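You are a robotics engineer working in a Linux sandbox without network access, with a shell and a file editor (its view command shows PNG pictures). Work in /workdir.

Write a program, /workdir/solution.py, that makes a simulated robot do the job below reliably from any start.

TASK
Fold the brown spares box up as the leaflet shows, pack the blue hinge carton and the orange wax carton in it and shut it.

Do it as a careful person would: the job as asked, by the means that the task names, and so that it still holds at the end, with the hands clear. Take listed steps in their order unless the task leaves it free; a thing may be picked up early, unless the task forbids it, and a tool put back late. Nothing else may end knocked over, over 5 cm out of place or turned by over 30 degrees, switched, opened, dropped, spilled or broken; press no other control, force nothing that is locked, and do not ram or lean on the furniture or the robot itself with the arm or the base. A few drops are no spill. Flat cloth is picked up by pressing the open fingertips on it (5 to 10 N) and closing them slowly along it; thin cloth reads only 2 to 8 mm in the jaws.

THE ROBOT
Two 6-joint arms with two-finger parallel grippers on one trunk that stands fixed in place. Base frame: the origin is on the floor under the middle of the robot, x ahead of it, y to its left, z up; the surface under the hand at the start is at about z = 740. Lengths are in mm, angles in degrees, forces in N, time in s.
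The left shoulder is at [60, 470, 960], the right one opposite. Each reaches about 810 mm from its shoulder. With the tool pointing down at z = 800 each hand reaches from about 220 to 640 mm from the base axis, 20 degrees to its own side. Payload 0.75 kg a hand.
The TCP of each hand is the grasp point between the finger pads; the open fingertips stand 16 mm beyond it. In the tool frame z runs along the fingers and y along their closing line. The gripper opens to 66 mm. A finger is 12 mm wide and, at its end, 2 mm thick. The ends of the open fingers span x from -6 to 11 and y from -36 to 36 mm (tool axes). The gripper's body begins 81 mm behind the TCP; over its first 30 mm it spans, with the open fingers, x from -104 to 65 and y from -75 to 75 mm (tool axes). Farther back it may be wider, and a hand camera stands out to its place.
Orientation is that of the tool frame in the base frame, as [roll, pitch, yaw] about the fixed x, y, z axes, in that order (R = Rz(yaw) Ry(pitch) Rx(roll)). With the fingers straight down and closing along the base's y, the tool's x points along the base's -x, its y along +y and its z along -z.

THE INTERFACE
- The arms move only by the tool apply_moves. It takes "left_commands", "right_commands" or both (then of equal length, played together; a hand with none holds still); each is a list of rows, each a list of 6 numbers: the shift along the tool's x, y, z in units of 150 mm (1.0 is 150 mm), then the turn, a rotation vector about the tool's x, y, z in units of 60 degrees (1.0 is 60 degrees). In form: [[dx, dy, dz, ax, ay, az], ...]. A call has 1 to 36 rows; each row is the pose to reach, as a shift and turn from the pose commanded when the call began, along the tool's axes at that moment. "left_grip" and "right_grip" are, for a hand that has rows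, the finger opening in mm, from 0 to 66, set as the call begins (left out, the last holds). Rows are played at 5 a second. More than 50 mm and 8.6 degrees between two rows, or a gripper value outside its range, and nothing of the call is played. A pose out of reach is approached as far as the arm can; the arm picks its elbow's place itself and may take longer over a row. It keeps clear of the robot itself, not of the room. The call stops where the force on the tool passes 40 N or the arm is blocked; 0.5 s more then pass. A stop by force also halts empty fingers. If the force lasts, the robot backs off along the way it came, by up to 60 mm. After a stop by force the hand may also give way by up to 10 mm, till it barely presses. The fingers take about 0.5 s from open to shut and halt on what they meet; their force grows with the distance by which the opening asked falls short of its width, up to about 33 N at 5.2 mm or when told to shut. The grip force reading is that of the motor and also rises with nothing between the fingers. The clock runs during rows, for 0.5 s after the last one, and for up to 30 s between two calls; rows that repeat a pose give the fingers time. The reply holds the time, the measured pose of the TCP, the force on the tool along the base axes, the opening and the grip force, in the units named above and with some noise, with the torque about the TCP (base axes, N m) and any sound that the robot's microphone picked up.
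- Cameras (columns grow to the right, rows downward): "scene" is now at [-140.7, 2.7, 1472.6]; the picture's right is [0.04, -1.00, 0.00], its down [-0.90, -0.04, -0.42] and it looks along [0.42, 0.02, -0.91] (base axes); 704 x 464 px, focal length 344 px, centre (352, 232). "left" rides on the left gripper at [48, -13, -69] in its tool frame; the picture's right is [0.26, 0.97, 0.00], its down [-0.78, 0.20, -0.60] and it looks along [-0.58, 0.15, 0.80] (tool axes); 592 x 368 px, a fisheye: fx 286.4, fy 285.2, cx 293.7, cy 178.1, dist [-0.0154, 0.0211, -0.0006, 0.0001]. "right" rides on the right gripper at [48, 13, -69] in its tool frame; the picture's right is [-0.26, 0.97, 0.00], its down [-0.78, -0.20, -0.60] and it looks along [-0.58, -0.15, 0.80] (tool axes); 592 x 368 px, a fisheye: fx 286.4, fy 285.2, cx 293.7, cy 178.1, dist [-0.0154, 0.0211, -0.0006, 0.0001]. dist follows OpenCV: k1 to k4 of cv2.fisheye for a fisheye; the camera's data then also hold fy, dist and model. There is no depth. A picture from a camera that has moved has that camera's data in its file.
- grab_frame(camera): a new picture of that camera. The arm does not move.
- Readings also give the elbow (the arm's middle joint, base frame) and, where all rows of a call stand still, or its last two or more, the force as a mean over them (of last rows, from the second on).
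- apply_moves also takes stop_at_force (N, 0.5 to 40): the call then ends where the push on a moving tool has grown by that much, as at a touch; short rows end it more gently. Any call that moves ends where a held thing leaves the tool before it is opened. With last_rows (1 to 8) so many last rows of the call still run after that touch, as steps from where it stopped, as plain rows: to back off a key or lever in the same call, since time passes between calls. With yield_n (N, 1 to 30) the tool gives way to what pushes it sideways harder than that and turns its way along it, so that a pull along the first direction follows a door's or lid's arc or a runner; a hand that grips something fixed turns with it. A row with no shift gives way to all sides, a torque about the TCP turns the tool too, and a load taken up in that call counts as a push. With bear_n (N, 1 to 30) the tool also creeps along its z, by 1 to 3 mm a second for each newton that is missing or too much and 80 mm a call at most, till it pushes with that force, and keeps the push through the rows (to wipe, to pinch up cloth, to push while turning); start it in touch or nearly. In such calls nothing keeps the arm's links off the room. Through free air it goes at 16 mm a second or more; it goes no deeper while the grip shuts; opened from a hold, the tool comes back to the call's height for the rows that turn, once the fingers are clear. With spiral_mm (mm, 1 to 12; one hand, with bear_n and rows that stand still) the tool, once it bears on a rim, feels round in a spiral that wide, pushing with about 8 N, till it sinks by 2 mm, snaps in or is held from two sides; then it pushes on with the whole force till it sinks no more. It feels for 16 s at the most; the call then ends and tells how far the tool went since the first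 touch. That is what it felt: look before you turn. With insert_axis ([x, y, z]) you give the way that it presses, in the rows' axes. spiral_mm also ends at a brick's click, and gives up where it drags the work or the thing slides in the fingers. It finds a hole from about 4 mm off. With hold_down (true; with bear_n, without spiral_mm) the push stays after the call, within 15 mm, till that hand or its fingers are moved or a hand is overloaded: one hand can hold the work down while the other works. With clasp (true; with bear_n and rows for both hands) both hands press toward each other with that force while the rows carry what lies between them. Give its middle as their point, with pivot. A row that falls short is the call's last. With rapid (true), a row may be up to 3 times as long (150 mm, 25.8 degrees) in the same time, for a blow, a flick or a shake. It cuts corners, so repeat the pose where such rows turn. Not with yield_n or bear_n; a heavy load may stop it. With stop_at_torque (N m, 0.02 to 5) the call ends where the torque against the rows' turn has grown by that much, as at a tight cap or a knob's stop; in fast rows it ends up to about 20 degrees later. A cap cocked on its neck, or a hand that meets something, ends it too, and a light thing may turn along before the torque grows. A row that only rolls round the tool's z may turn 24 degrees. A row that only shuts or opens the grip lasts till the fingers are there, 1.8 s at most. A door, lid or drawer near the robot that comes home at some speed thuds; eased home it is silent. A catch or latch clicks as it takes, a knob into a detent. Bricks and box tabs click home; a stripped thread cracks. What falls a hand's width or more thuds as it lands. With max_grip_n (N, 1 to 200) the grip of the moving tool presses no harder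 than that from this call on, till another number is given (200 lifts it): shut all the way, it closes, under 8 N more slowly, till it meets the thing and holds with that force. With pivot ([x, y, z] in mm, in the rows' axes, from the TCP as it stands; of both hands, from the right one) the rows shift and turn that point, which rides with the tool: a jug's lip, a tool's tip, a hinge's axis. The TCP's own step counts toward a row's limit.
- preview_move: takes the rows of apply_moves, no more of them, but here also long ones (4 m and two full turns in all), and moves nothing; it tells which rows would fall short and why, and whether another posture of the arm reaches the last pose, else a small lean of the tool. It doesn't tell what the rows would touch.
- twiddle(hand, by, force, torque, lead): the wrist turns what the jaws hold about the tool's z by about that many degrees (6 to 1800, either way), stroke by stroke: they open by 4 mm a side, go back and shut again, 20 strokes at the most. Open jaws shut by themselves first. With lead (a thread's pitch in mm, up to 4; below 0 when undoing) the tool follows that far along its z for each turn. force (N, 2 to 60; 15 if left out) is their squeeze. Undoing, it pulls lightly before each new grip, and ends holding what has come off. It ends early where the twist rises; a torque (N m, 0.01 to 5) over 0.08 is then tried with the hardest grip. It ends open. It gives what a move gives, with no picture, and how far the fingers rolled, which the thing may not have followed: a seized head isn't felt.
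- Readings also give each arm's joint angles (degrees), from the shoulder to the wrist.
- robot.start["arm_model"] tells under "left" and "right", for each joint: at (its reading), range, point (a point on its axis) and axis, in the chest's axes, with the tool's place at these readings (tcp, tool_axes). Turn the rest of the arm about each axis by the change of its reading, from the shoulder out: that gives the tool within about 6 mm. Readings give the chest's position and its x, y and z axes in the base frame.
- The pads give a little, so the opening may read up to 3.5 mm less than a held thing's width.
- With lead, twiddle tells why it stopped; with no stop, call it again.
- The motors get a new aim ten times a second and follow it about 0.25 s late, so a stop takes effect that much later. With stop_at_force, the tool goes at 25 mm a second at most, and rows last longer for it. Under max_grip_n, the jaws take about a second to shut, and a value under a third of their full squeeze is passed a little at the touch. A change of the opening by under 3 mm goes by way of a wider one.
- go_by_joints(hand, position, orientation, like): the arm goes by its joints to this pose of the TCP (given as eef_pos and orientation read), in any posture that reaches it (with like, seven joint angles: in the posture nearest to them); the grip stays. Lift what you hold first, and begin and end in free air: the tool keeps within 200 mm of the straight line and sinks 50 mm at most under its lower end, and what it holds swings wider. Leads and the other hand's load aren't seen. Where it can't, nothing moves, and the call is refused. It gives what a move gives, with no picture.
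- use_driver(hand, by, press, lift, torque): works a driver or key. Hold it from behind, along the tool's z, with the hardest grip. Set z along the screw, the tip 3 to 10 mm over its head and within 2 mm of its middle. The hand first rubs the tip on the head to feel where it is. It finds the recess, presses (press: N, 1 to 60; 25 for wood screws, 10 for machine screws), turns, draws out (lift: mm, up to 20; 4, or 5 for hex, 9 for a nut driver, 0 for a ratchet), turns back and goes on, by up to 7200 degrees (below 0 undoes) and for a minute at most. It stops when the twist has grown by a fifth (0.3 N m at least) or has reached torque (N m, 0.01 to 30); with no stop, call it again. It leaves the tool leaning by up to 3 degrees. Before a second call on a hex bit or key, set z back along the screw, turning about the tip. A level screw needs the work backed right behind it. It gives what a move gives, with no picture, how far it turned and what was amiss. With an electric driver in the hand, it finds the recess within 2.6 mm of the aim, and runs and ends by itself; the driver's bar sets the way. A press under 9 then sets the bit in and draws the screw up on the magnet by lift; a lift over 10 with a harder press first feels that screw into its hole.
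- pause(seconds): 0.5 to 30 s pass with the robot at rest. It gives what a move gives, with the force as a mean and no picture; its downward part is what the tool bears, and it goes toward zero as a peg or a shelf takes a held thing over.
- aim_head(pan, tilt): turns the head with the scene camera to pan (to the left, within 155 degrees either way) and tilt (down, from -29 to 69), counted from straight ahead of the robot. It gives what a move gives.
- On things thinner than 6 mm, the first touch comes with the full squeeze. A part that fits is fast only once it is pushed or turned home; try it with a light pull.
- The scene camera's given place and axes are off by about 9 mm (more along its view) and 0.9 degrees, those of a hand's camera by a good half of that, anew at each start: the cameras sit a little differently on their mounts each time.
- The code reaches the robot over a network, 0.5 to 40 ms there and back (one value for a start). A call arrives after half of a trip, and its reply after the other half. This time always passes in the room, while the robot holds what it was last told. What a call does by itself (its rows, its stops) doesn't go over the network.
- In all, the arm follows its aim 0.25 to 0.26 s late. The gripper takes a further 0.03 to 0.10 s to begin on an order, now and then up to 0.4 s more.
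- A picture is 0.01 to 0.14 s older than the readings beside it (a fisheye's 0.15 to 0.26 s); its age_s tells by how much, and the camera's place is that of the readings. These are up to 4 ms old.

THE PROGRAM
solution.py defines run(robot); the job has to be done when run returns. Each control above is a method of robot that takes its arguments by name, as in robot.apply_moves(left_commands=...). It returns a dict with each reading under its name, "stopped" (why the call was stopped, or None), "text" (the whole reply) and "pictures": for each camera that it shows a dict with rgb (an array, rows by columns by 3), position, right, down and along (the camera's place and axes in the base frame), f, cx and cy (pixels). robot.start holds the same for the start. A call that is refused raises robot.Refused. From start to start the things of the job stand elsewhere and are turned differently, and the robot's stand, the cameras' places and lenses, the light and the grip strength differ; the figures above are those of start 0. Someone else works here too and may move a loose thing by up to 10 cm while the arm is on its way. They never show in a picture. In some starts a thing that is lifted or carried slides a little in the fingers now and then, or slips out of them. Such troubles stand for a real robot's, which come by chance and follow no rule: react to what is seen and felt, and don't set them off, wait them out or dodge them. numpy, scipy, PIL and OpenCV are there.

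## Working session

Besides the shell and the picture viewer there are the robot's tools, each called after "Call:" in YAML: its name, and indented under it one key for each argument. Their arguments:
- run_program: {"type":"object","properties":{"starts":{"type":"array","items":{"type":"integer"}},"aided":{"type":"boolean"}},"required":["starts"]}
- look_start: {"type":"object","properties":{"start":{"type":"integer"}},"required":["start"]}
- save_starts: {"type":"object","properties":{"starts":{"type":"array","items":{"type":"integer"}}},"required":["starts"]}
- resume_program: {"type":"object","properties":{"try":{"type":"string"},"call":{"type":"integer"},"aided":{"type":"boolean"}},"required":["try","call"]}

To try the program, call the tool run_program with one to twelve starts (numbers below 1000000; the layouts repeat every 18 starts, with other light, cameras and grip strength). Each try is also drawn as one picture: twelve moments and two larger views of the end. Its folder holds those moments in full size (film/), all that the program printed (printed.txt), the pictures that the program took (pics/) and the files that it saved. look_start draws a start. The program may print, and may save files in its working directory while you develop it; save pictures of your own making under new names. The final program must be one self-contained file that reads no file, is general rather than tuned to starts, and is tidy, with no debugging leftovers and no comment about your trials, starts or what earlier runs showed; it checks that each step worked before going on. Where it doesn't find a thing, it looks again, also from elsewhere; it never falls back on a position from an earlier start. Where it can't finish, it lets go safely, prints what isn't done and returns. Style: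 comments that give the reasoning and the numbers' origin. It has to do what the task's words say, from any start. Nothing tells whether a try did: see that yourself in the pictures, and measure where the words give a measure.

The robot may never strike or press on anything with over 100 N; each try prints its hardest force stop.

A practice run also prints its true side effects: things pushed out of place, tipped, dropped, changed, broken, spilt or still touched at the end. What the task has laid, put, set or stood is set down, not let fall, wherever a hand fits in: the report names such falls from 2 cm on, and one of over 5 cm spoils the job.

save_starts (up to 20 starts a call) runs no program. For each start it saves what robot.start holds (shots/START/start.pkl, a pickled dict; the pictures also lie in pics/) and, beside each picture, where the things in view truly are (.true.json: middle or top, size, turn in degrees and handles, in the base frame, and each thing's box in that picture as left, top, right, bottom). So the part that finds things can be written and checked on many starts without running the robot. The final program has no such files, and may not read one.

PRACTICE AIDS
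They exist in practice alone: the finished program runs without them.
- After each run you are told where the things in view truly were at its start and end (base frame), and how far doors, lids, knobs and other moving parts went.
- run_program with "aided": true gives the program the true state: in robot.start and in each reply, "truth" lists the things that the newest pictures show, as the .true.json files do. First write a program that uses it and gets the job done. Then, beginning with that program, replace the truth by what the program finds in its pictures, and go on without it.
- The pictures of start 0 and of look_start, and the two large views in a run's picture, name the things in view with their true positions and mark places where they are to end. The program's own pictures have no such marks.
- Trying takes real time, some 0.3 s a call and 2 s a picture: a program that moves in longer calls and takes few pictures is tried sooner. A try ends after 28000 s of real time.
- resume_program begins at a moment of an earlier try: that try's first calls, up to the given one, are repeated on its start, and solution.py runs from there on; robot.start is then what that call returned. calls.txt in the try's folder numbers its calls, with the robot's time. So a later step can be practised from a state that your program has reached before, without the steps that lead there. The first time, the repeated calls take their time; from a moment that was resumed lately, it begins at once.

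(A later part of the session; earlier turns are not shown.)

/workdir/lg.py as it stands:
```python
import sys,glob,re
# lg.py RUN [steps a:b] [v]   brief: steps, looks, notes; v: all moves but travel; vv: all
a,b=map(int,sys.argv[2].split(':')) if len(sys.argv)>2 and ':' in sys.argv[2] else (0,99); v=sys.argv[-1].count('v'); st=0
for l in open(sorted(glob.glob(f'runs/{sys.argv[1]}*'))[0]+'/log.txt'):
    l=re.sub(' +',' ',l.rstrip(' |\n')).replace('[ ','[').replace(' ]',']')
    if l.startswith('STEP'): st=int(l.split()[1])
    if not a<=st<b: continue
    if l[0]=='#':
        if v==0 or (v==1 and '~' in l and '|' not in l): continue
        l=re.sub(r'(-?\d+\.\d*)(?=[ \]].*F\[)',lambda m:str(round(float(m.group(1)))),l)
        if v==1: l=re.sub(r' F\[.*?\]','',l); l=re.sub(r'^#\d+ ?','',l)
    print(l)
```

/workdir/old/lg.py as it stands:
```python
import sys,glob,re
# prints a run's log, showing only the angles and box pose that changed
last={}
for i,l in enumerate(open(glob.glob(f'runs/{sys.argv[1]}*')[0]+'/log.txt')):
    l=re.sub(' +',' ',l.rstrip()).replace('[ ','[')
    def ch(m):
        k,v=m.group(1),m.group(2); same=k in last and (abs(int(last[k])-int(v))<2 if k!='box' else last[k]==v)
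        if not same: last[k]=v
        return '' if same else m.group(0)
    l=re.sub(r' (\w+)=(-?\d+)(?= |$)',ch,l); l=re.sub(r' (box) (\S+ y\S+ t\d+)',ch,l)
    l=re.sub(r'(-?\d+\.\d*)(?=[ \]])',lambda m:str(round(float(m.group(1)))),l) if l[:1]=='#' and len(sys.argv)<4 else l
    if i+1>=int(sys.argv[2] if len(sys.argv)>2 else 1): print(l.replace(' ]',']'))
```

Call:
run_program:
  starts: [31,34,35,36,37,38]
  aided: true

```text
start 31: the program ran to its end; ended at 1028 s after 540 calls; force stops 0; side effects: none; picture: runs/086_start31/film.png
truly, at the start (base frame, mm): brown spares box middle [324.0, 65.0, 741.0], turned -71.0 degrees; blue hinge carton middle [284.0, 465.0, 749.0], turned 26.0 degrees; brown spares box inside top [328.0, 67.0, 743.0], turned -71.0 degrees; orange wax carton middle [300.0, -294.0, 749.0], turned -122.0 degrees; brown spares box right outer wall middle [370.0, -67.0, 741.0], turned to 0.0 degrees (shut 90.0, open 0.0); brown spares box right wall top middle [381.0, -100.0, 741.0], turned to 0.0 degrees (shut 90.0, open 0.0); brown spares box right front ear middle [277.0, -94.0, 741.0], turned to -0.0 degrees (shut 90.0, open 0.0); brown spares box right inner wall middle [392.0, -132.0, 741.0], turned to 0.0 degrees (shut 90.0, open 0.0); brown spares box right back ear middle [460.0, -31.0, 741.0], turned to 0.0 degrees (shut 90.0, open 0.0); brown spares box front wall middle [232.0, 34.0, 741.0], turned to 0.0 degrees (shut 90.0, open 0.0); brown spares box back wall middle [417.0, 97.0, 741.0], turned to -0.0 degrees (shut 90.0, open 0.0); brown spares box left back ear middle [372.0, 224.0, 741.0], turned to 0.0 degrees (shut 90.0, open 0.0); brown spares box left wall top middle [268.0, 231.0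, 741.0], turned to 0.0 degrees (shut 90.0, open 0.0); brown spares box left inner wall middle [256.0, 263.0, 741.0], turned to 0.0 degrees (shut 90.0, open 0.0); brown spares box left outer wall middle [279.0, 198.0, 741.0], turned to 0.0 degrees (shut 90.0, open 0.0); brown spares box left lid wing middle [471.0, 243.0, 741.0], turned to 0.0 degrees (shut 90.0, open 0.0)
truly, at the end (base frame, mm): brown spares box left wall top middle [374.0, 105.0, 804.0], turned to 94.0 degrees (shut 90.0, open 0.0); brown spares box right wall top middle [373.0, -106.0, 804.0], turned to 92.1 degrees (shut 90.0, open 0.0); brown spares box left outer wall middle [374.0, 108.0, 773.0], turned to 89.6 degrees (shut 90.0, open 0.0); brown spares box left lid wing middle [373.0, 97.0, 779.0], turned to 89.0 degrees (shut 90.0, open 0.0); brown spares box left inner wall middle [374.0, 101.0, 773.0], turned to 85.3 degrees (shut 90.0, open 0.0); brown spares box right outer wall middle [373.0, -109.0, 773.0], turned to 89.6 degrees (shut 90.0, open 0.0); brown spares box right lid wing middle [373.0, -97.0, 779.0], turned to 90.5 degrees (shut 90.0, open 0.0); brown spares box right inner wall middle [373.0, -102.0, 773.0], turned to 87.3 degrees (shut 90.0, open 0.0); brown spares box lid middle [374.0, 0.0, 802.0], turned to 90.9 degrees (shut 90.0, open 0.0); brown spares box front wall middle [306.0, 0.0, 773.0], turned to 89.1 degrees (shut 90.0, open 0.0)
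truly, parts that move: brown spares box right outer wall turns from 90 (shut) to 0 (open) degrees: 0 at the start, -2 to 90.4 on the way, 89.6 at the end; brown spares box right wall top turns from 90 (shut) to 0 (open) degrees: 0 at the start, -0.8 to 98.9 on the way, 92.1 at the end; brown spares box right front ear turns from 90 (shut) to 0 (open) degrees: -0 at the start, -67.7 to 146.3 on the way, 89.6 at the end; brown spares box right inner wall turns from 90 (shut) to 0 (open) degrees: 0 at the start, 0 to 110.5 on the way, 87.3 at the end; brown spares box right back ear turns from 90 (shut) to 0 (open) degrees: 0 at the start, -76.5 to 145.6 on the way, 89.6 at the end; brown spares box front wall turns from 90 (shut) to 0 (open) degrees: 0 at the start, -0.3 to 157.8 on the way, 89.1 at the end; brown spares box back wall turns from 90 (shut) to 0 (open) degrees: -0 at the start, -0.4 to 161.7 on the way, 91.1 at the end; brown spares box left back ear turns from 90 (shut) to 0 (open) degrees: 0 at the start, -76.5 to 146.9 on the way, 89.6 at the end
DONE

start 34: the program ran to its end; ended at 1054 s after 560 calls; force stops 0; side effects: none; picture: runs/086_start34/film.png
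truly, at the start (base frame, mm): brown spares box middle [320.0, -149.0, 741.0], turned -121.0 degrees; blue hinge carton middle [265.0, 294.0, 749.0], turned -10.0 degrees; brown spares box inside top [324.0, -151.0, 743.0], turned -121.0 degrees; orange wax carton middle [408.0, -461.0, 749.0], turned -1.0 degrees; brown spares box right lid wing middle [425.0, -354.0, 741.0], turned to 0.0 degrees (shut 90.0, open 0.0); brown spares box left front ear middle [308.0, 16.0, 741.0], turned to -0.0 degrees (shut 90.0, open 0.0); brown spares box left wall top middle [411.0, 0.0, 741.0], turned to 0.0 degrees (shut 90.0, open 0.0); brown spares box left inner wall middle [429.0, 30.0, 741.0], turned to 0.0 degrees (shut 90.0, open 0.0); brown spares box left outer wall middle [393.0, -29.0, 741.0], turned to 0.0 degrees (shut 90.0, open 0.0); brown spares box right back ear middle [333.0, -314.0, 741.0], turned to 0.0 degrees (shut 90.0, open 0.0); brown spares box lid middle [486.0, -250.0, 741.0], turned to -0.0 degrees (shut 90.0, open 0.0); brown spares box tuck flap middle [566.0, -298.0, 741.0], turned to -0.0 degrees (shut 90.0, open 0.0); brown spares box back wall middle [404.0, -200.0, 741.0], turned to -0.0 degrees (shut 90.0, open 0.0); brown spares box left back ear middle [473.0, -84.0, 741.0], turned to 0.0 degrees (shut 90.0, open 0.0); brown spares box front wall middle [237.0, -98.0, 741.0], turned to 0.0 degrees (shut 90.0, open 0.0); brown spares box right outer wall middle [247.0, -269.0, 741.0], turned to 0.0 degrees (shut 90.0, open 0.0)
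truly, at the end (base frame, mm): brown spares box right wall top middle [376.0, -105.0, 804.0], turned to 91.7 degrees (shut 90.0, open 0.0); brown spares box left wall top middle [378.0, 106.0, 804.0], turned to 91.4 degrees (shut 90.0, open 0.0); brown spares box right outer wall middle [376.0, -108.0, 773.0], turned to 89.6 degrees (shut 90.0, open 0.0); brown spares box left outer wall middle [378.0, 109.0, 773.0], turned to 89.6 degrees (shut 90.0, open 0.0); brown spares box right lid wing middle [375.0, -97.0, 779.0], turned to 89.0 degrees (shut 90.0, open 0.0); brown spares box right inner wall middle [376.0, -101.0, 773.0], turned to 87.6 degrees (shut 90.0, open 0.0); brown spares box left lid wing middle [377.0, 98.0, 779.0], turned to 89.0 degrees (shut 90.0, open 0.0); brown spares box left inner wall middle [378.0, 102.0, 773.0], turned to 87.9 degrees (shut 90.0, open 0.0); brown spares box lid middle [377.0, 1.0, 802.0], turned to 90.8 degrees (shut 90.0, open 0.0); brown spares box front wall middle [310.0, 1.0, 773.0], turned to 89.1 degrees (shut 90.0, open 0.0); spares box leaflet middle [786.0, -256.0, 873.0], turned -111.0 degrees
truly, parts that move: brown spares box right lid wing turns from 90 (shut) to 0 (open) degrees: 0 at the start, -18.3 to 160.7 on the way, 89 at the end; brown spares box left front ear turns from 90 (shut) to 0 (open) degrees: -0 at the start, -70 to 147.2 on the way, 89.6 at the end; brown spares box left wall top turns from 90 (shut) to 0 (open) degrees: 0 at the start, -0.9 to 99.3 on the way, 91.4 at the end; brown spares box left inner wall turns from 90 (shut) to 0 (open) degrees: 0 at the start, 0 to 109 on the way, 87.9 at the end; brown spares box left outer wall turns from 90 (shut) to 0 (open) degrees: 0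 at the start, -0.8 to 90.4 on the way, 89.6 at the end; brown spares box right back ear turns from 90 (shut) to 0 (open) degrees: 0 at the start, -72.3 to 143 on the way, 89.6 at the end; brown spares box lid turns from 90 (shut) to 0 (open) degrees: -0 at the start, -10.9 to 90.9 on the way, 90.8 at the end; brown spares box tuck flap turns from 90 (shut) to 0 (open) degrees: -0 at the start, -0 to 115.1 on the way, 88.8 at the end
Trying to fold the left wing: the left wing fold stands at only 76 degrees
DONE

start 35: the program ran to its end; ended at 1068 s after 558 calls; force stops 0; side effects: none; picture: runs/086_start35/film.png
truly, at the start (base frame, mm): brown spares box middle [322.0, -34.0, 741.0], turned -116.0 degrees; blue hinge carton middle [385.0, 331.0, 749.0], turned -161.0 degrees; brown spares box inside top [326.0, -36.0, 743.0], turned -116.0 degrees; orange wax carton middle [401.0, -324.0, 749.0], turned -158.0 degrees; brown spares box right back ear middle [351.0, -197.0, 741.0], turned to 0.0 degrees (shut 90.0, open 0.0); brown spares box left inner wall middle [414.0, 154.0, 741.0], turned to 0.0 degrees (shut 90.0, open 0.0); brown spares box left wall top middle [399.0, 124.0, 741.0], turned to 0.0 degrees (shut 90.0, open 0.0); brown spares box right lid wing middle [446.0, -228.0, 741.0], turned to 0.0 degrees (shut 90.0, open 0.0); brown spares box left outer wall middle [383.0, 92.0, 741.0], turned to 0.0 degrees (shut 90.0, open 0.0); brown spares box right outer wall middle [261.0, -160.0, 741.0], turned to 0.0 degrees (shut 90.0, open 0.0); brown spares box left front ear middle [294.0, 130.0, 741.0], turned to -0.0 degrees (shut 90.0, open 0.0); brown spares box right wall top middle [246.0, -191.0, 741.0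], turned to 0.0 degrees (shut 90.0, open 0.0); brown spares box back wall middle [411.0, -77.0, 741.0], turned to -0.0 degrees (shut 90.0, open 0.0); brown spares box right inner wall middle [231.0, -222.0, 741.0], turned to 0.0 degrees (shut 90.0, open 0.0); brown spares box lid middle [497.0, -119.0, 741.0], turned to -0.0 degrees (shut 90.0, open 0.0); brown spares box left back ear middle [468.0, 45.0, 741.0], turned to 0.0 degrees (shut 90.0, open 0.0)
truly, at the end (base frame, mm): brown spares box right wall top middle [358.0, -109.0, 804.0], turned to 91.8 degrees (shut 90.0, open 0.0); brown spares box left wall top middle [371.0, 101.0, 805.0], turned to 88.3 degrees (shut 90.0, open 0.0); brown spares box right outer wall middle [357.0, -113.0, 773.0], turned to 89.6 degrees (shut 90.0, open 0.0); brown spares box right lid wing middle [358.0, -101.0, 779.0], turned to 89.1 degrees (shut 90.0, open 0.0); brown spares box right inner wall middle [358.0, -105.0, 773.0], turned to 87.6 degrees (shut 90.0, open 0.0); brown spares box left outer wall middle [371.0, 104.0, 773.0], turned to 89.6 degrees (shut 90.0, open 0.0); brown spares box left lid wing middle [370.0, 93.0, 779.0], turned to 89.1 degrees (shut 90.0, open 0.0); brown spares box left inner wall middle [371.0, 97.0, 774.0], turned to 91.0 degrees (shut 90.0, open 0.0); brown spares box lid middle [364.0, -4.0, 802.0], turned to 90.8 degrees (shut 90.0, open 0.0); brown spares box back wall middle [430.0, -8.0, 773.0], turned to 91.2 degrees (shut 90.0, open 0.0); brown spares box front wall middle [297.0, 0.0, 773.0], turned to 89.1 degrees (shut 90.0, open 0.0); spares box leaflet middle [749.0, -130.0, 873.0], turned -106.0 degrees
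truly, parts that move: brown spares box right back ear turns from 90 (shut) to 0 (open) degrees: 0 at the start, -69.2 to 143.9 on the way, 89.6 at the end; brown spares box left inner wall turns from 90 (shut) to 0 (open) degrees: 0 at the start, 0 to 110.1 on the way, 91 at the end; brown spares box left wall top turns from 90 (shut) to 0 (open) degrees: 0 at the start, -0.8 to 88.3 on the way, 88.3 at the end; brown spares box right lid wing turns from 90 (shut) to 0 (open) degrees: 0 at the start, -17.1 to 165.4 on the way, 89.1 at the end; brown spares box left outer wall turns from 90 (shut) to 0 (open) degrees: 0 at the start, -3.2 to 90.4 on the way, 89.6 at the end; brown spares box right outer wall turns from 90 (shut) to 0 (open) degrees: 0 at the start, -3.2 to 90.4 on the way, 89.6 at the end; brown spares box left front ear turns from 90 (shut) to 0 (open) degrees: -0 at the start, -63.4 to 148.2 on the way, 89.6 at the end; brown spares box right wall top turns from 90 (shut) to 0 (open) degrees: 0 at the start, -0.8 to 98.9 on the way, 91.8 at the end
Trying to fold the right wing: the right wing fold stands at only 79 degrees
DONE

start 36: the program ran to its end; ended at 1053 s after 550 calls; force stops 1, the hardest at 40 N; side effects: none; picture: runs/086_start36/film.png
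truly, at the start (base frame, mm): brown spares box middle [314.0, 32.0, 741.0], turned -121.0 degrees; blue hinge carton middle [344.0, 340.0, 749.0], turned -114.0 degrees; brown spares box inside top [318.0, 30.0, 743.0], turned -121.0 degrees; orange wax carton middle [314.0, -330.0, 749.0], turned 132.0 degrees; brown spares box right back ear middle [328.0, -134.0, 741.0], turned to 0.0 degrees (shut 90.0, open 0.0); brown spares box left wall top middle [404.0, 182.0, 741.0], turned to 0.0 degrees (shut 90.0, open 0.0); brown spares box left outer wall middle [386.0, 152.0, 741.0], turned to 0.0 degrees (shut 90.0, open 0.0); brown spares box left inner wall middle [422.0, 211.0, 741.0], turned to 0.0 degrees (shut 90.0, open 0.0); brown spares box left front ear middle [300.0, 197.0, 741.0], turned to -0.0 degrees (shut 90.0, open 0.0); brown spares box back wall middle [398.0, -19.0, 741.0], turned to -0.0 degrees (shut 90.0, open 0.0); brown spares box right outer wall middle [242.0, -88.0, 741.0], turned to 0.0 degrees (shut 90.0, open 0.0); brown spares box right lid wing middle [420.0, -173.0, 741.0], turned to 0.0 degrees (shut 90.0, open 0.0); brown spares box right wall top middle [224.0, -118.0, 741.0], turned to 0.0 degrees (shut 90.0, open 0.0); brown spares box lid middle [481.0, -68.0, 741.0], turned to -0.0 degrees (shut 90.0, open 0.0); brown spares box left back ear middle [466.0, 97.0, 741.0], turned to 0.0 degrees (shut 90.0, open 0.0); brown spares box right inner wall middle [207.0, -148.0, 741.0], turned to 0.0 degrees (shut 90.0, open 0.0)
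truly, at the end (base frame, mm): brown spares box right wall top middle [378.0, -97.0, 804.0], turned to 90.8 degrees (shut 90.0, open 0.0); brown spares box left wall top middle [375.0, 114.0, 804.0], turned to 94.0 degrees (shut 90.0, open 0.0); brown spares box right outer wall middle [378.0, -100.0, 773.0], turned to 89.6 degrees (shut 90.0, open 0.0); brown spares box left outer wall middle [375.0, 117.0, 773.0], turned to 89.6 degrees (shut 90.0, open 0.0); brown spares box right lid wing middle [378.0, -89.0, 779.0], turned to 89.1 degrees (shut 90.0, open 0.0); brown spares box right inner wall middle [378.0, -93.0, 773.0], turned to 88.5 degrees (shut 90.0, open 0.0); brown spares box left lid wing middle [375.0, 106.0, 779.0], turned to 89.0 degrees (shut 90.0, open 0.0); brown spares box left inner wall middle [375.0, 110.0, 773.0], turned to 85.3 degrees (shut 90.0, open 0.0); brown spares box lid middle [377.0, 8.0, 802.0], turned to 90.8 degrees (shut 90.0, open 0.0); brown spares box front wall middle [310.0, 7.0, 773.0], turned to 89.1 degrees (shut 90.0, open 0.0)
truly, parts that move: brown spares box right back ear turns from 90 (shut) to 0 (open) degrees: 0 at the start, -70.6 to 145.3 on the way, 89.6 at the end; brown spares box left wall top turns from 90 (shut) to 0 (open) degrees: 0 at the start, -1 to 99 on the way, 94 at the end; brown spares box left outer wall turns from 90 (shut) to 0 (open) degrees: 0 at the start, -3.2 to 90.4 on the way, 89.6 at the end; brown spares box left inner wall turns from 90 (shut) to 0 (open) degrees: 0 at the start, 0 to 109.4 on the way, 85.3 at the end; brown spares box left front ear turns from 90 (shut) to 0 (open) degrees: -0 at the start, -69.5 to 147.6 on the way, 89.6 at the end; brown spares box back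 wall turns from 90 (shut) to 0 (open) degrees: -0 at the start, -0.2 to 159.8 on the way, 91.2 at the end; brown spares box right outer wall turns from 90 (shut) to 0 (open) degrees: 0 at the start, -2 to 90.4 on the way, 89.6 at the end; brown spares box right lid wing turns from 90 (shut) to 0 (open) degrees: 0 at the start, -19.8 to 159.2 on the way, 89.1 at the end
Trying to fold up the front wall: the front fold stands at only 15 degrees
DONE

start 37: the program ran to its end; ended at 1027 s after 538 calls; force stops 0; side effects: none; picture: runs/086_start37/film.png
truly, at the start (base frame, mm): brown spares box middle [342.0, 55.0, 741.0], turned -52.0 degrees; blue hinge carton middle [361.0, 361.0, 749.0], turned -173.0 degrees; brown spares box inside top [345.0, 58.0, 743.0], turned -52.0 degrees; orange wax carton middle [458.0, -244.0, 749.0], turned -54.0 degrees; brown spares box left back ear middle [335.0, 221.0, 741.0], turned to 0.0 degrees (shut 90.0, open 0.0); brown spares box left lid wing middle [422.0, 271.0, 741.0], turned to 0.0 degrees (shut 90.0, open 0.0); brown spares box back wall middle [419.0, 115.0, 741.0], turned to -0.0 degrees (shut 90.0, open 0.0); brown spares box left outer wall middle [256.0, 165.0, 741.0], turned to 0.0 degrees (shut 90.0, open 0.0); brown spares box left wall top middle [234.0, 193.0, 741.0], turned to 0.0 degrees (shut 90.0, open 0.0); brown spares box lid middle [495.0, 175.0, 741.0], turned to -0.0 degrees (shut 90.0, open 0.0); brown spares box left inner wall middle [213.0, 220.0, 741.0], turned to 0.0 degrees (shut 90.0, open 0.0); brown spares box left front ear middle [182.0, 102.0, 741.0], turned to -0.0 degrees (shut 90.0, open 0.0); brown spares box tuck flap middle [568.0, 232.0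, 741.0], turned to -0.0 degrees (shut 90.0, open 0.0); brown spares box right front ear middle [348.0, -111.0, 741.0], turned to -0.0 degrees (shut 90.0, open 0.0); brown spares box front wall middle [265.0, -5.0, 741.0], turned to 0.0 degrees (shut 90.0, open 0.0); brown spares box right back ear middle [501.0, 8.0, 741.0], turned to 0.0 degrees (shut 90.0, open 0.0)
truly, at the end (base frame, mm): brown spares box right wall top middle [367.0, -105.0, 804.0], turned to 90.7 degrees (shut 90.0, open 0.0); brown spares box left wall top middle [377.0, 106.0, 804.0], turned to 91.9 degrees (shut 90.0, open 0.0); brown spares box right outer wall middle [367.0, -108.0, 773.0], turned to 89.6 degrees (shut 90.0, open 0.0); brown spares box right lid wing middle [367.0, -97.0, 779.0], turned to 89.1 degrees (shut 90.0, open 0.0); brown spares box right inner wall middle [367.0, -101.0, 773.0], turned to 88.7 degrees (shut 90.0, open 0.0); brown spares box left outer wall middle [377.0, 109.0, 773.0], turned to 89.6 degrees (shut 90.0, open 0.0); brown spares box left lid wing middle [376.0, 98.0, 779.0], turned to 89.1 degrees (shut 90.0, open 0.0); brown spares box left inner wall middle [376.0, 102.0, 773.0], turned to 87.5 degrees (shut 90.0, open 0.0); brown spares box lid middle [372.0, 1.0, 802.0], turned to 90.8 degrees (shut 90.0, open 0.0); brown spares box front wall middle [305.0, 4.0, 773.0], turned to 89.1 degrees (shut 90.0, open 0.0)
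truly, parts that move: brown spares box left back ear turns from 90 (shut) to 0 (open) degrees: 0 at the start, -77 to 144.9 on the way, 89.6 at the end; brown spares box left lid wing turns from 90 (shut) to 0 (open) degrees: 0 at the start, 0 to 163 on the way, 89.1 at the end; brown spares box back wall turns from 90 (shut) to 0 (open) degrees: -0 at the start, -0.3 to 161.8 on the way, 91.2 at the end; brown spares box left outer wall turns from 90 (shut) to 0 (open) degrees: 0 at the start, -0.9 to 90.4 on the way, 89.6 at the end; brown spares box left wall top turns from 90 (shut) to 0 (open) degrees: 0 at the start, -0.8 to 97.8 on the way, 91.9 at the end; brown spares box lid turns from 90 (shut) to 0 (open) degrees: -0 at the start, -13.5 to 90.8 on the way, 90.8 at the end; brown spares box left inner wall turns from 90 (shut) to 0 (open) degrees: 0 at the start, 0 to 109.5 on the way, 87.5 at the end; brown spares box left front ear turns from 90 (shut) to 0 (open) degrees: -0 at the start, -64.5 to 147.7 on the way, 89.6 at the end
DONE

start 38: the program ran to its end; ended at 1180 s after 703 calls; force stops 2, the hardest at 40 N; side effects: none; picture: runs/086_start38/film.png
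truly, at the start (base frame, mm): brown spares box middle [301.0, -116.0, 741.0], turned -73.0 degrees; blue hinge carton middle [240.0, 282.0, 749.0], turned -167.0 degrees; brown spares box inside top [305.0, -115.0, 743.0], turned -73.0 degrees; orange wax carton middle [247.0, -415.0, 749.0], turned 42.0 degrees; brown spares box right inner wall middle [363.0, -316.0, 741.0], turned to 0.0 degrees (shut 90.0, open 0.0); brown spares box right wall top middle [353.0, -283.0, 741.0], turned to 0.0 degrees (shut 90.0, open 0.0); brown spares box right outer wall middle [342.0, -250.0, 741.0], turned to 0.0 degrees (shut 90.0, open 0.0); brown spares box right front ear middle [248.0, -273.0, 741.0], turned to -0.0 degrees (shut 90.0, open 0.0); brown spares box left back ear middle [354.0, 41.0, 741.0], turned to 0.0 degrees (shut 90.0, open 0.0); brown spares box right back ear middle [433.0, -216.0, 741.0], turned to 0.0 degrees (shut 90.0, open 0.0); brown spares box left lid wing middle [453.0, 57.0, 741.0], turned to 0.0 degrees (shut 90.0, open 0.0); brown spares box left outer wall middle [260.0, 18.0, 741.0], turned to 0.0 degrees (shut 90.0, open 0.0); brown spares box left wall top middle [249.0, 51.0, 741.0], turned to 0.0 degrees (shut 90.0, open 0.0); brown spares box left inner wall middle [239.0, 84.0, 741.0], turned to 0.0 degrees (shut 90.0, open 0.0); brown spares box back wall middle [395.0, -87.0, 741.0], turned to -0.0 degrees (shut 90.0, open 0.0); brown spares box lid middle [487.0, -58.0, 741.0], turned to -0.0 degrees (shut 90.0, open 0.0)
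truly, at the end (base frame, mm): brown spares box middle [436.0, 0.0, 741.0], turned -87.0 degrees; blue hinge carton middle [329.0, 437.0, 749.0], turned 89.0 degrees; brown spares box inside top [440.0, 0.0, 743.0], turned -87.0 degrees; orange wax carton middle [293.0, -292.0, 749.0], turned 89.0 degrees; brown spares box right inner wall middle [445.0, -175.0, 779.0], turned to 77.2 degrees (shut 90.0, open 0.0); brown spares box left inner wall middle [426.0, 209.0, 742.0], turned to 0.2 degrees (shut 90.0, open 0.0); brown spares box left lid wing middle [500.0, 124.0, 871.0], turned to -0.0 degrees (shut 90.0, open 0.0); brown spares box left wall top middle [428.0, 175.0, 742.0], turned to -0.3 degrees (shut 90.0, open 0.0); brown spares box right front ear middle [395.0, -130.0, 772.0], turned to 39.6 degrees (shut 90.0, open 0.0); brown spares box right wall top middle [445.0, -174.0, 747.0], turned to 12.5 degrees (shut 90.0, open 0.0); brown spares box right lid wing middle [513.0, -117.0, 871.0], turned to -2.6 degrees (shut 90.0, open 0.0); brown spares box left front ear middle [393.0, 108.0, 773.0], turned to 80.8 degrees (shut 90.0, open 0.0); brown spares box left outer wall middle [429.0, 140.0, 742.0], turned to 0.1 degrees (shut 90.0, open 0.0); brown spares box right outer wall middle [444.0, -140.0, 744.0], turned to 4.2 degrees (shut 90.0, open 0.0); brown spares box left back ear middle [469.0, 111.0, 773.0], turned to 81.1 degrees (shut 90.0, open 0.0); brown spares box right back ear middle [480.0, -109.0, 773.0], turned to 78.9 degrees (shut 90.0, open 0.0)
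truly, parts that move: brown spares box right inner wall turns from 90 (shut) to 0 (open) degrees: 0 at the start, 0 to 132.4 on the way, 77.2 at the end; brown spares box right wall top turns from 90 (shut) to 0 (open) degrees: 0 at the start, -1.1 to 30.5 on the way, 12.5 at the end; brown spares box right outer wall turns from 90 (shut) to 0 (open) degrees: 0 at the start, -1.9 to 72.8 on the way, 4.2 at the end; brown spares box right front ear turns from 90 (shut) to 0 (open) degrees: -0 at the start, -63.9 to 147.1 on the way, 39.6 at the end; brown spares box left back ear turns from 90 (shut) to 0 (open) degrees: 0 at the start, -44.1 to 147.3 on the way, 81.1 at the end; brown spares box right back ear turns from 90 (shut) to 0 (open) degrees: 0 at the start, -77.6 to 142.7 on the way, 78.9 at the end; brown spares box left lid wing turns from 90 (shut) to 0 (open) degrees: 0 at the start, 0 to 0.3 on the way, -0 at the end; brown spares box left outer wall turns from 90 (shut) to 0 (open) degrees: 0 at the start, -0.2 to 1.8 on the way, 0.1 at the end
Trying to raise the right wall: the right outer fold stands at only 28 degrees
Trying to raise the right wall: the right outer fold stands at only 30 degrees
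Trying to raise the right wall: the right outer fold stands at only 34 degrees
Trying to lock the right wall: the right outer fold stands at only 6 degrees
Trying to lock the right wall: the right outer fold stands at only 2 degrees
Trying to lock the right wall: the right outer fold stands at only 9 degrees
Trying to lock the right wall: the right outer fold stands at only -7 degrees
Trying to lock the right wall: the right outer fold stands at only -6 degrees
gave up lock the right wall
```

```bash
cd /workdir && ls runs | tail -8 && python3 lg.py 086_start38 8:12 v | head -150
```

```text
085_start33
085_start34
086_start31
086_start34
086_start35
086_start36
086_start37
086_start38
STEP 8 fold in the left ears after call 198 t=366
~stand_by:7 L[66 260 189] e[-1 -2 -1] w65.9/0 | lbe=-44
LOOK10 #203 [346.6 18.3 13.] err [-3.7 2.4 0.2]
clamp_front:12 R[-67 -60 31] e[-1 2 -1] w43.8/0
clamp_front:13 R[-67 -60 30] e[-1 2 -2] w2.0/21
drag:8 R[-7 -81 32] e[-1 0 -1] w2.0/21 | x=428 y=-5 yaw=-0
clamp_front:20 R[-67 -62 31] e[-1 0 -2] w2.0/20
~close_views:4 L[-91 164 106] e[-1 -1 1] w65.9/0 | front=90
~stand_by:7 L[-77 289 189] e[-2 -2 -1] w65.9/0 | rfe=-35
LOOK11 #217 [425. -3.1 -0.1] err [-3.4 1.9 0.1] lfe=-34/-35 lbe=-45/-44
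BYJ 218 left travel
fold_ears:22 L[119 130 21] e[4 7 -1] w0.0/15 | back=86
fold_ears:24 L[19 116 27] e[0 -2 -2] w0.0/15 | lbe=80 back=89
fold_ears:24 L[37 69 29] e[2 1 0] w0.0/14 | lbe=146 back=86
fold_ears:26 L[24 148 78] e[0 -2 -1] w0.0/15 | lbe=82
fold_ears:22 L[-115 126 21] e[-1 0 0] w0.0/15
fold_ears:24 L[-19 117 29] e[0 -1 1] w0.0/15 | lfe=83
fold_ears:24 L[-37 66 30] e[-1 -2 1] w0.0/15 | lfe=146
fold_ears:26 L[-26 148 77] e[-1 -2 -2] w0.0/15 | lfe=82
BYJ 237 left travel
LOOK12 #241 [425.8 -3.4 -0.2] err [-2.8 2. 0.1] lfe=77/82 lbe=81/82
STEP 9 fold in the right ears after call 241 t=441
let_go:6 R[-67 -59 31] e[0 0 -2] w2.0/22
let_go:7 R[-101 -90 100] e[1 -1 0] w30.0/0
LOOK13 #248 [426.4 -2.5 -0.4] err [-3.4 2.8 0.1]
clamp_front:12 L[-66 63 30] e[1 1 -2] w43.8/0
clamp_front:13 L[-67 63 29] e[0 1 -3] w2.0/21
clamp_front:20 L[-67 63 28] e[0 1 -4] w2.0/21
LOOK14 #261 [426. -2.5 -0.5] err [-3.6 2.7 0.3] rfe=-33/-35 rbe=-45/-44
fold_ears:22 R[122 -131 23] e[7 -7 2] w0.0/17 | back=83
fold_ears:24 R[17 -117 28] e[-2 1 -1] w0.0/17 | rbe=79 back=87
fold_ears:24 R[34 -68 29] e[-1 0 0] w0.0/16 | rbe=142 back=84
fold_ears:26 R[27 -150 79] e[2 -1 0] w0.0/16 | rbe=79
fold_ears:22 R[-114 -126 22] e[0 0 1] w0.0/16
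fold_ears:24 R[-20 -118 28] e[0 0 -1] w0.0/16 | rfe=81
fold_ears:24 R[-38 -66 29] e[-3 2 0] w0.0/16 | rfe=147
fold_ears:26 R[-24 -150 79] e[0 0 0] w0.0/16 | rfe=82
LOOK15 #283 [426. -2.1 -0.5] err [-3.6 3.1 0.3] rfe=80/82 rbe=78/79
STEP 10 raise the right wall after call 283 t=519
LOOK16 #287 [425.6 -2.5 -0.3] err [-4. 2.7 0.6]
crank:12 R[-6 -177 3] e[2 1 0] w65.7/0
crank:14 R[-6 -178 3] e[2 -1 0] w59.5/11
crank:15 R[-6 -178 3] e[2 -1 0] w58.5/12 | ri=31
crank:18 R[-8 -178 53] e[0 0 0] w66.0/0 | ri=10
raise_side:10 R[-3 -237 2] e[3 -4 -1] w66.0/0 | x=430
raise_side:12 R[-4 -213 64] e[1 3 3] w66.0/0 | ri=24 rt=10 ro=16
raise_side:14 R[-5 -107 84] e[1 -1 -1] w66.0/0 | ri=71 rt=30 ro=47 rfe=87
raise_side:17 R[-7 -76 67] e[-1 8 6] w65.4/0 | ri=86 rt=29 ro=67 rfe=88 rbe=92
raise_side:19 R[-8 -163 114] e[-2 -3 -1] w66.0/0 | ri=43 rt=13 ro=30 rfe=85 rbe=79
LOOK17 #300 [426.1 -1.7 -0.1] err [-4.5 2.9 0.2] rfe=80/85 ro=28/29 rt=35/13 ri=23/43
PRINT Trying to raise the right wall: the right outer fold stands at only 28 degrees
BYJ 301 right back_off
back_off:14 R[-7 -131 124] e[1 0 0] w66.0/0
back_off:15 R[-7 -131 124] e[1 0 0] w66.0/0
BYJ 305 left back_off
let_go:6 L[-66 62 29] e[0 0 0] w2.0/21
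let_go:7 L[-101 92 95] e[0 0 0] w30.0/0
LOOK18 #313 [428.2 -2.6 -0.1] err [-2.4 2.4 0.2] rfe=80/85 ro=27/28 rt=35/13 ri=22/43
LOOK19 #318 [427.6 -2.2 -0.1] err [-3.2 2.9 0.] rfe=80/85 rt=35/13 ri=22/43
clamp_front:12 L[-67 64 32] e[-1 2 0] w43.9/0
clamp_front:13 L[-68 64 31] e[-1 2 -1] w2.0/20
clamp_front:20 L[-68 64 31] e[-1 2 -1] w2.0/21
~raise_side:9 R[-6 -254 40] e[0 0 0] w66.0/0 | ro=28
raise_side:10 R[-3 -238 2] e[3 -4 -1] w64.6/0 | ri=54 rt=18 ro=30
raise_side:12 R[-4 -210 62] e[0 6 1] w65.8/0 | ri=44 rt=14 ro=51 rfe=87 rbe=82
raise_side:14 R[-8 -100 83] e[-2 6 -2] w66.0/0 | ri=78 rt=23 ro=53
raise_side:17 R[-8 -73 66] e[-2 11 5] w65.4/0 | ri=88 rt=27 ro=71 rbe=91
raise_side:19 R[-5 -160 114] e[1 0 -1] w66.0/0 | ri=46 rt=13 ro=33 rfe=85 rbe=79
LOOK20 #330 [427.2 -1.5 0.5] err [-4.2 2.7 0.3] rfe=80/85 ro=30/32 rt=35/13 ri=27/46
PRINT Trying to raise the right wall: the right outer fold stands at only 30 degrees
BYJ 331 right back_off
back_off:14 R[-4 -129 124] e[0 0 0] w66.0/0
back_off:15 R[-4 -129 124] e[0 0 0] w66.0/0
BYJ 335 left back_off
let_go:6 L[-66 64 31] e[0 0 1] w2.0/21 | x=432
let_go:7 L[-102 92 96] e[-1 -2 -2] w30.0/0
LOOK21 #343 [429.2 -1.9 0.3] err [-2.8 2.1 0.3] rfe=80/85 ro=30/32 rt=35/13 ri=26/46
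LOOK22 #348 [428.3 -1.4 0.3] err [-3.4 2.6 0.3] rfe=80/85 rt=35/13 ri=26/46
clamp_front:12 L[-69 64 28] e[-3 2 -4] w43.9/0
clamp_front:13 L[-70 63 27] e[-3 1 -5] w2.1/21
clamp_front:20 L[-69 63 27] e[-3 1 -5] w2.1/21
~raise_side:9 R[-5 -255 41] e[1 -1 0] w66.0/0 | ro=30
raise_side:10 R[-4 -237 4] e[2 -4 2] w64.9/0 | ri=54 rt=16 ro=32
raise_side:12 R[-5 -210 64] e[0 6 2] w65.9/0 | ri=47 rt=14 ro=50 rfe=88 rbe=81
raise_side:14 R[-9 -101 86] e[-3 5 1] w66.0/0 | ri=77 rt=22 ro=53
raise_side:17 R[-9 -74 65] e[-3 10 4] w65.7/0 | ri=89 rt=26 ro=71 rbe=90
raise_side:19 R[-5 -158 116] e[1 2 1] w66.0/0 | ri=48 rt=13 ro=34 rbe=79
LOOK23 #360 [426.3 -0.5 0.9] err [-4.5 3.1 0.4] rfe=80/87 ro=34/34 rt=35/13 ri=23/48
PRINT Trying to raise the right wall: the right outer fold stands at only 34 degrees
BYJ 361 right back_off
back_off:14 R[-4 -128 126] e[0 0 0] w66.0/0
back_off:15 R[-4 -127 126] e[0 0 0] w66.0/0
BYJ 365 left back_off
let_go:6 L[-66 63 27] e[0 0 0] w2.0/21
let_go:7 L[-99 91 93] e[2 -1 -2] w30.0/0
~stand_by:7 L[-71 290 190] e[0 -1 0] w66.0/0 | yaw=1
LOOK24 #373 [428.3 -2. 0.8] err [-2.7 2.3 0.3] rfe=80/87 ro=32/34 rt=35/13 ri=27/48
LOOK25 #378 [428. -1.2 0.9] err [-2.8 3.1 0.4] rfe=80/87 rt=35/13 ri=27/48
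clamp_front:12 L[-66 63 33] e[1 1 0] w43.9/0
clamp_front:13 L[-66 63 31] e[0 1 -1] w2.0/21
clamp_front:20 L[-66 63 31] e[0 1 -1] w2.0/21
raise_side:10 R[-4 -236 4] e[2 -3 1] w65.0/0 | ri=52
raise_side:12 R[-5 -210 63] e[0 6 2] w65.8/0 | ri=48 ro=51 rbe=82 back=83
raise_side:14 R[-9 -103 85] e[-3 3 0] w66.0/0 | ri=77 rt=21 ro=53
raise_side:17 R[-9 -74 65] e[-3 10 4] w66.0/0 | ri=90 rt=25 ro=73 rbe=86
raise_side:19 R[-6 -161 117] e[0 -1 2] w66.0/0 | ri=49 rt=13 ro=35 rbe=79
LOOK26 #390 [428.6 -1.1 1.] err [-3.8 2.9 0.2] rfe=80/86 ro=36/35 rt=35/13 ri=21/49
STEP 11 lock the right wall after call 390 t=703
roll_side:7 R[-4 -154 77] e[2 0 4] w27.9/0 | ri=79 rt=19 ro=12 rfe=82
roll_side:8 R[-6 -84 72] e[0 1 9] w28.7/1 | ri=95 rt=25 ro=50 rfe=88 rbe=102
STOP 394 stopped in row 5 (right hand): the force on the tool passed its limit at 40 N (the reading
BYJ 394 left go_on
BYJ 395 right go_on
STOP 396 stopped (right hand): the force on the tool passed its limit at 40 N (the readings are fro
roll_side:19 R[8 -101 66] e[14 8 52] w32.5/2 | x=441 y=4 yaw=4 ro=52 rbe=97 back=85
lock_side:11 R[12 -101 67] e[18 4 43] w0.0/16 | x=443 ri=101 rt=24 ro=33 rbe=82 back=88
lock_side:12 R[12 -102 66] e[18 3 42] w0.0/16
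lock_side:13 R[12 -100 65] e[18 6 54] w0.0/16 | ri=103 rfe=90 rbe=92
lock_side:15 R[14 -103 61] e[20 3 51] w10.9/1 | y=7 yaw=5 ro=31 rfe=87 rbe=89 back=89
lock_side:18 R[13 -107 61] e[19 -2 39] w10.3/1 | ro=29 rfe=86 rbe=84
lock_side:11 R[12 -107 62] e[18 -2 38] w0.0/15 | ri=106 ro=24
lock_side:12 R[12 -107 62] e[18 -2 38] w0.0/15
lock_side:13 R[7 -111 39] e[13 -6 29] w0.0/15 | x=440 y=3 yaw=3 ri=128 ro=13 rbe=81
lock_side:15 R[7 -111 38] e[13 -5 28] w9.9/0 | rt=22 rfe=93
lock_side:18 R[10 -109 60] e[16 -4 38] w10.1/0 | ri=110 rt=19 ro=25 rfe=85
lock_side:11 R[11 -108 64] e[17 -3 40] w0.0/16 | rbe=82
lock_side:12 R[11 -108 64] e[17 -4 40] w0.0/16
lock_side:13 R[9 -109 43] e[15 -4 34] w0.0/16 | ri=72 rt=12 ro=0 rbe=80 back=92
lock_side:15 R[10 -109 43] e[16 -4 33] w10.1/0 | rfe=90 rbe=82
lock_side:18 R[10 -109 55] e[16 -4 34] w10.0/0 | ro=11 rfe=83
lock_side:11 R[11 -109 58] e[17 -4 34] w0.0/17
lock_side:12 R[11 -109 59] e[17 -4 35] w0.0/17
lock_side:13 R[11 -109 47] e[17 -4 37] w0.0/16 | ro=0 rbe=79 front=92
lock_side:15 R[8 -112 36] e[14 -7 26] w10.0/0 | ro=9 rfe=80
lock_side:18 R[9 -108 60] e[15 -3 38] w10.0/0
lock_side:11 R[9 -108 61] e[15 -3 37] w0.0/16 | back=90
lock_side:12 R[9 -108 61] e[15 -3 37] w0.0/16
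lock_side:13 R[10 -109 47] e[16 -3 37] w0.0/16 | ro=0
lock_side:15 R[8 -113 36] e[14 -7 26] w10.0/0 | ro=9
lock_side:18 R[10 -109 57] e[16 -4 35] w10.0/0
lock_side:11 R[10 -109 60] e[16 -4 36] w0.0/16
lock_side:12 R[10 -109 60] e[16 -4 36] w0.0/17
lock_side:13 R[11 -109 46] e[17 -4 36] w0.0/17 | ro=0
lock_side:15 R[11 -108 46] e[17 -2 36] w10.1/0 | rfe=78
lock_side:18 R[11 -107 63] e[17 -2 41] w10.0/0 | ro=7
lock_side:19 R[11 -107 59] e[16 -2 39] w30.0/0
lock_side:20 R[5 -111 126] e[11 -6 36] w30.0/0 | y=1
~stand_by:7 R[-78 -296 214] e[6 -8 24] w66.0/0 | ro=8 front=90
BYJ 431 right travel
LOOK27 #435 [434.8 2.5 2.7] err [-4.2 1.3 -0.1] rfe=90/78 rbe=90/79 ro=6/8 rt=90/12 ri=90/71Exception ignored on flushing sys.stdout:
BrokenPipeError: [Errno 32] Broken pipe
```

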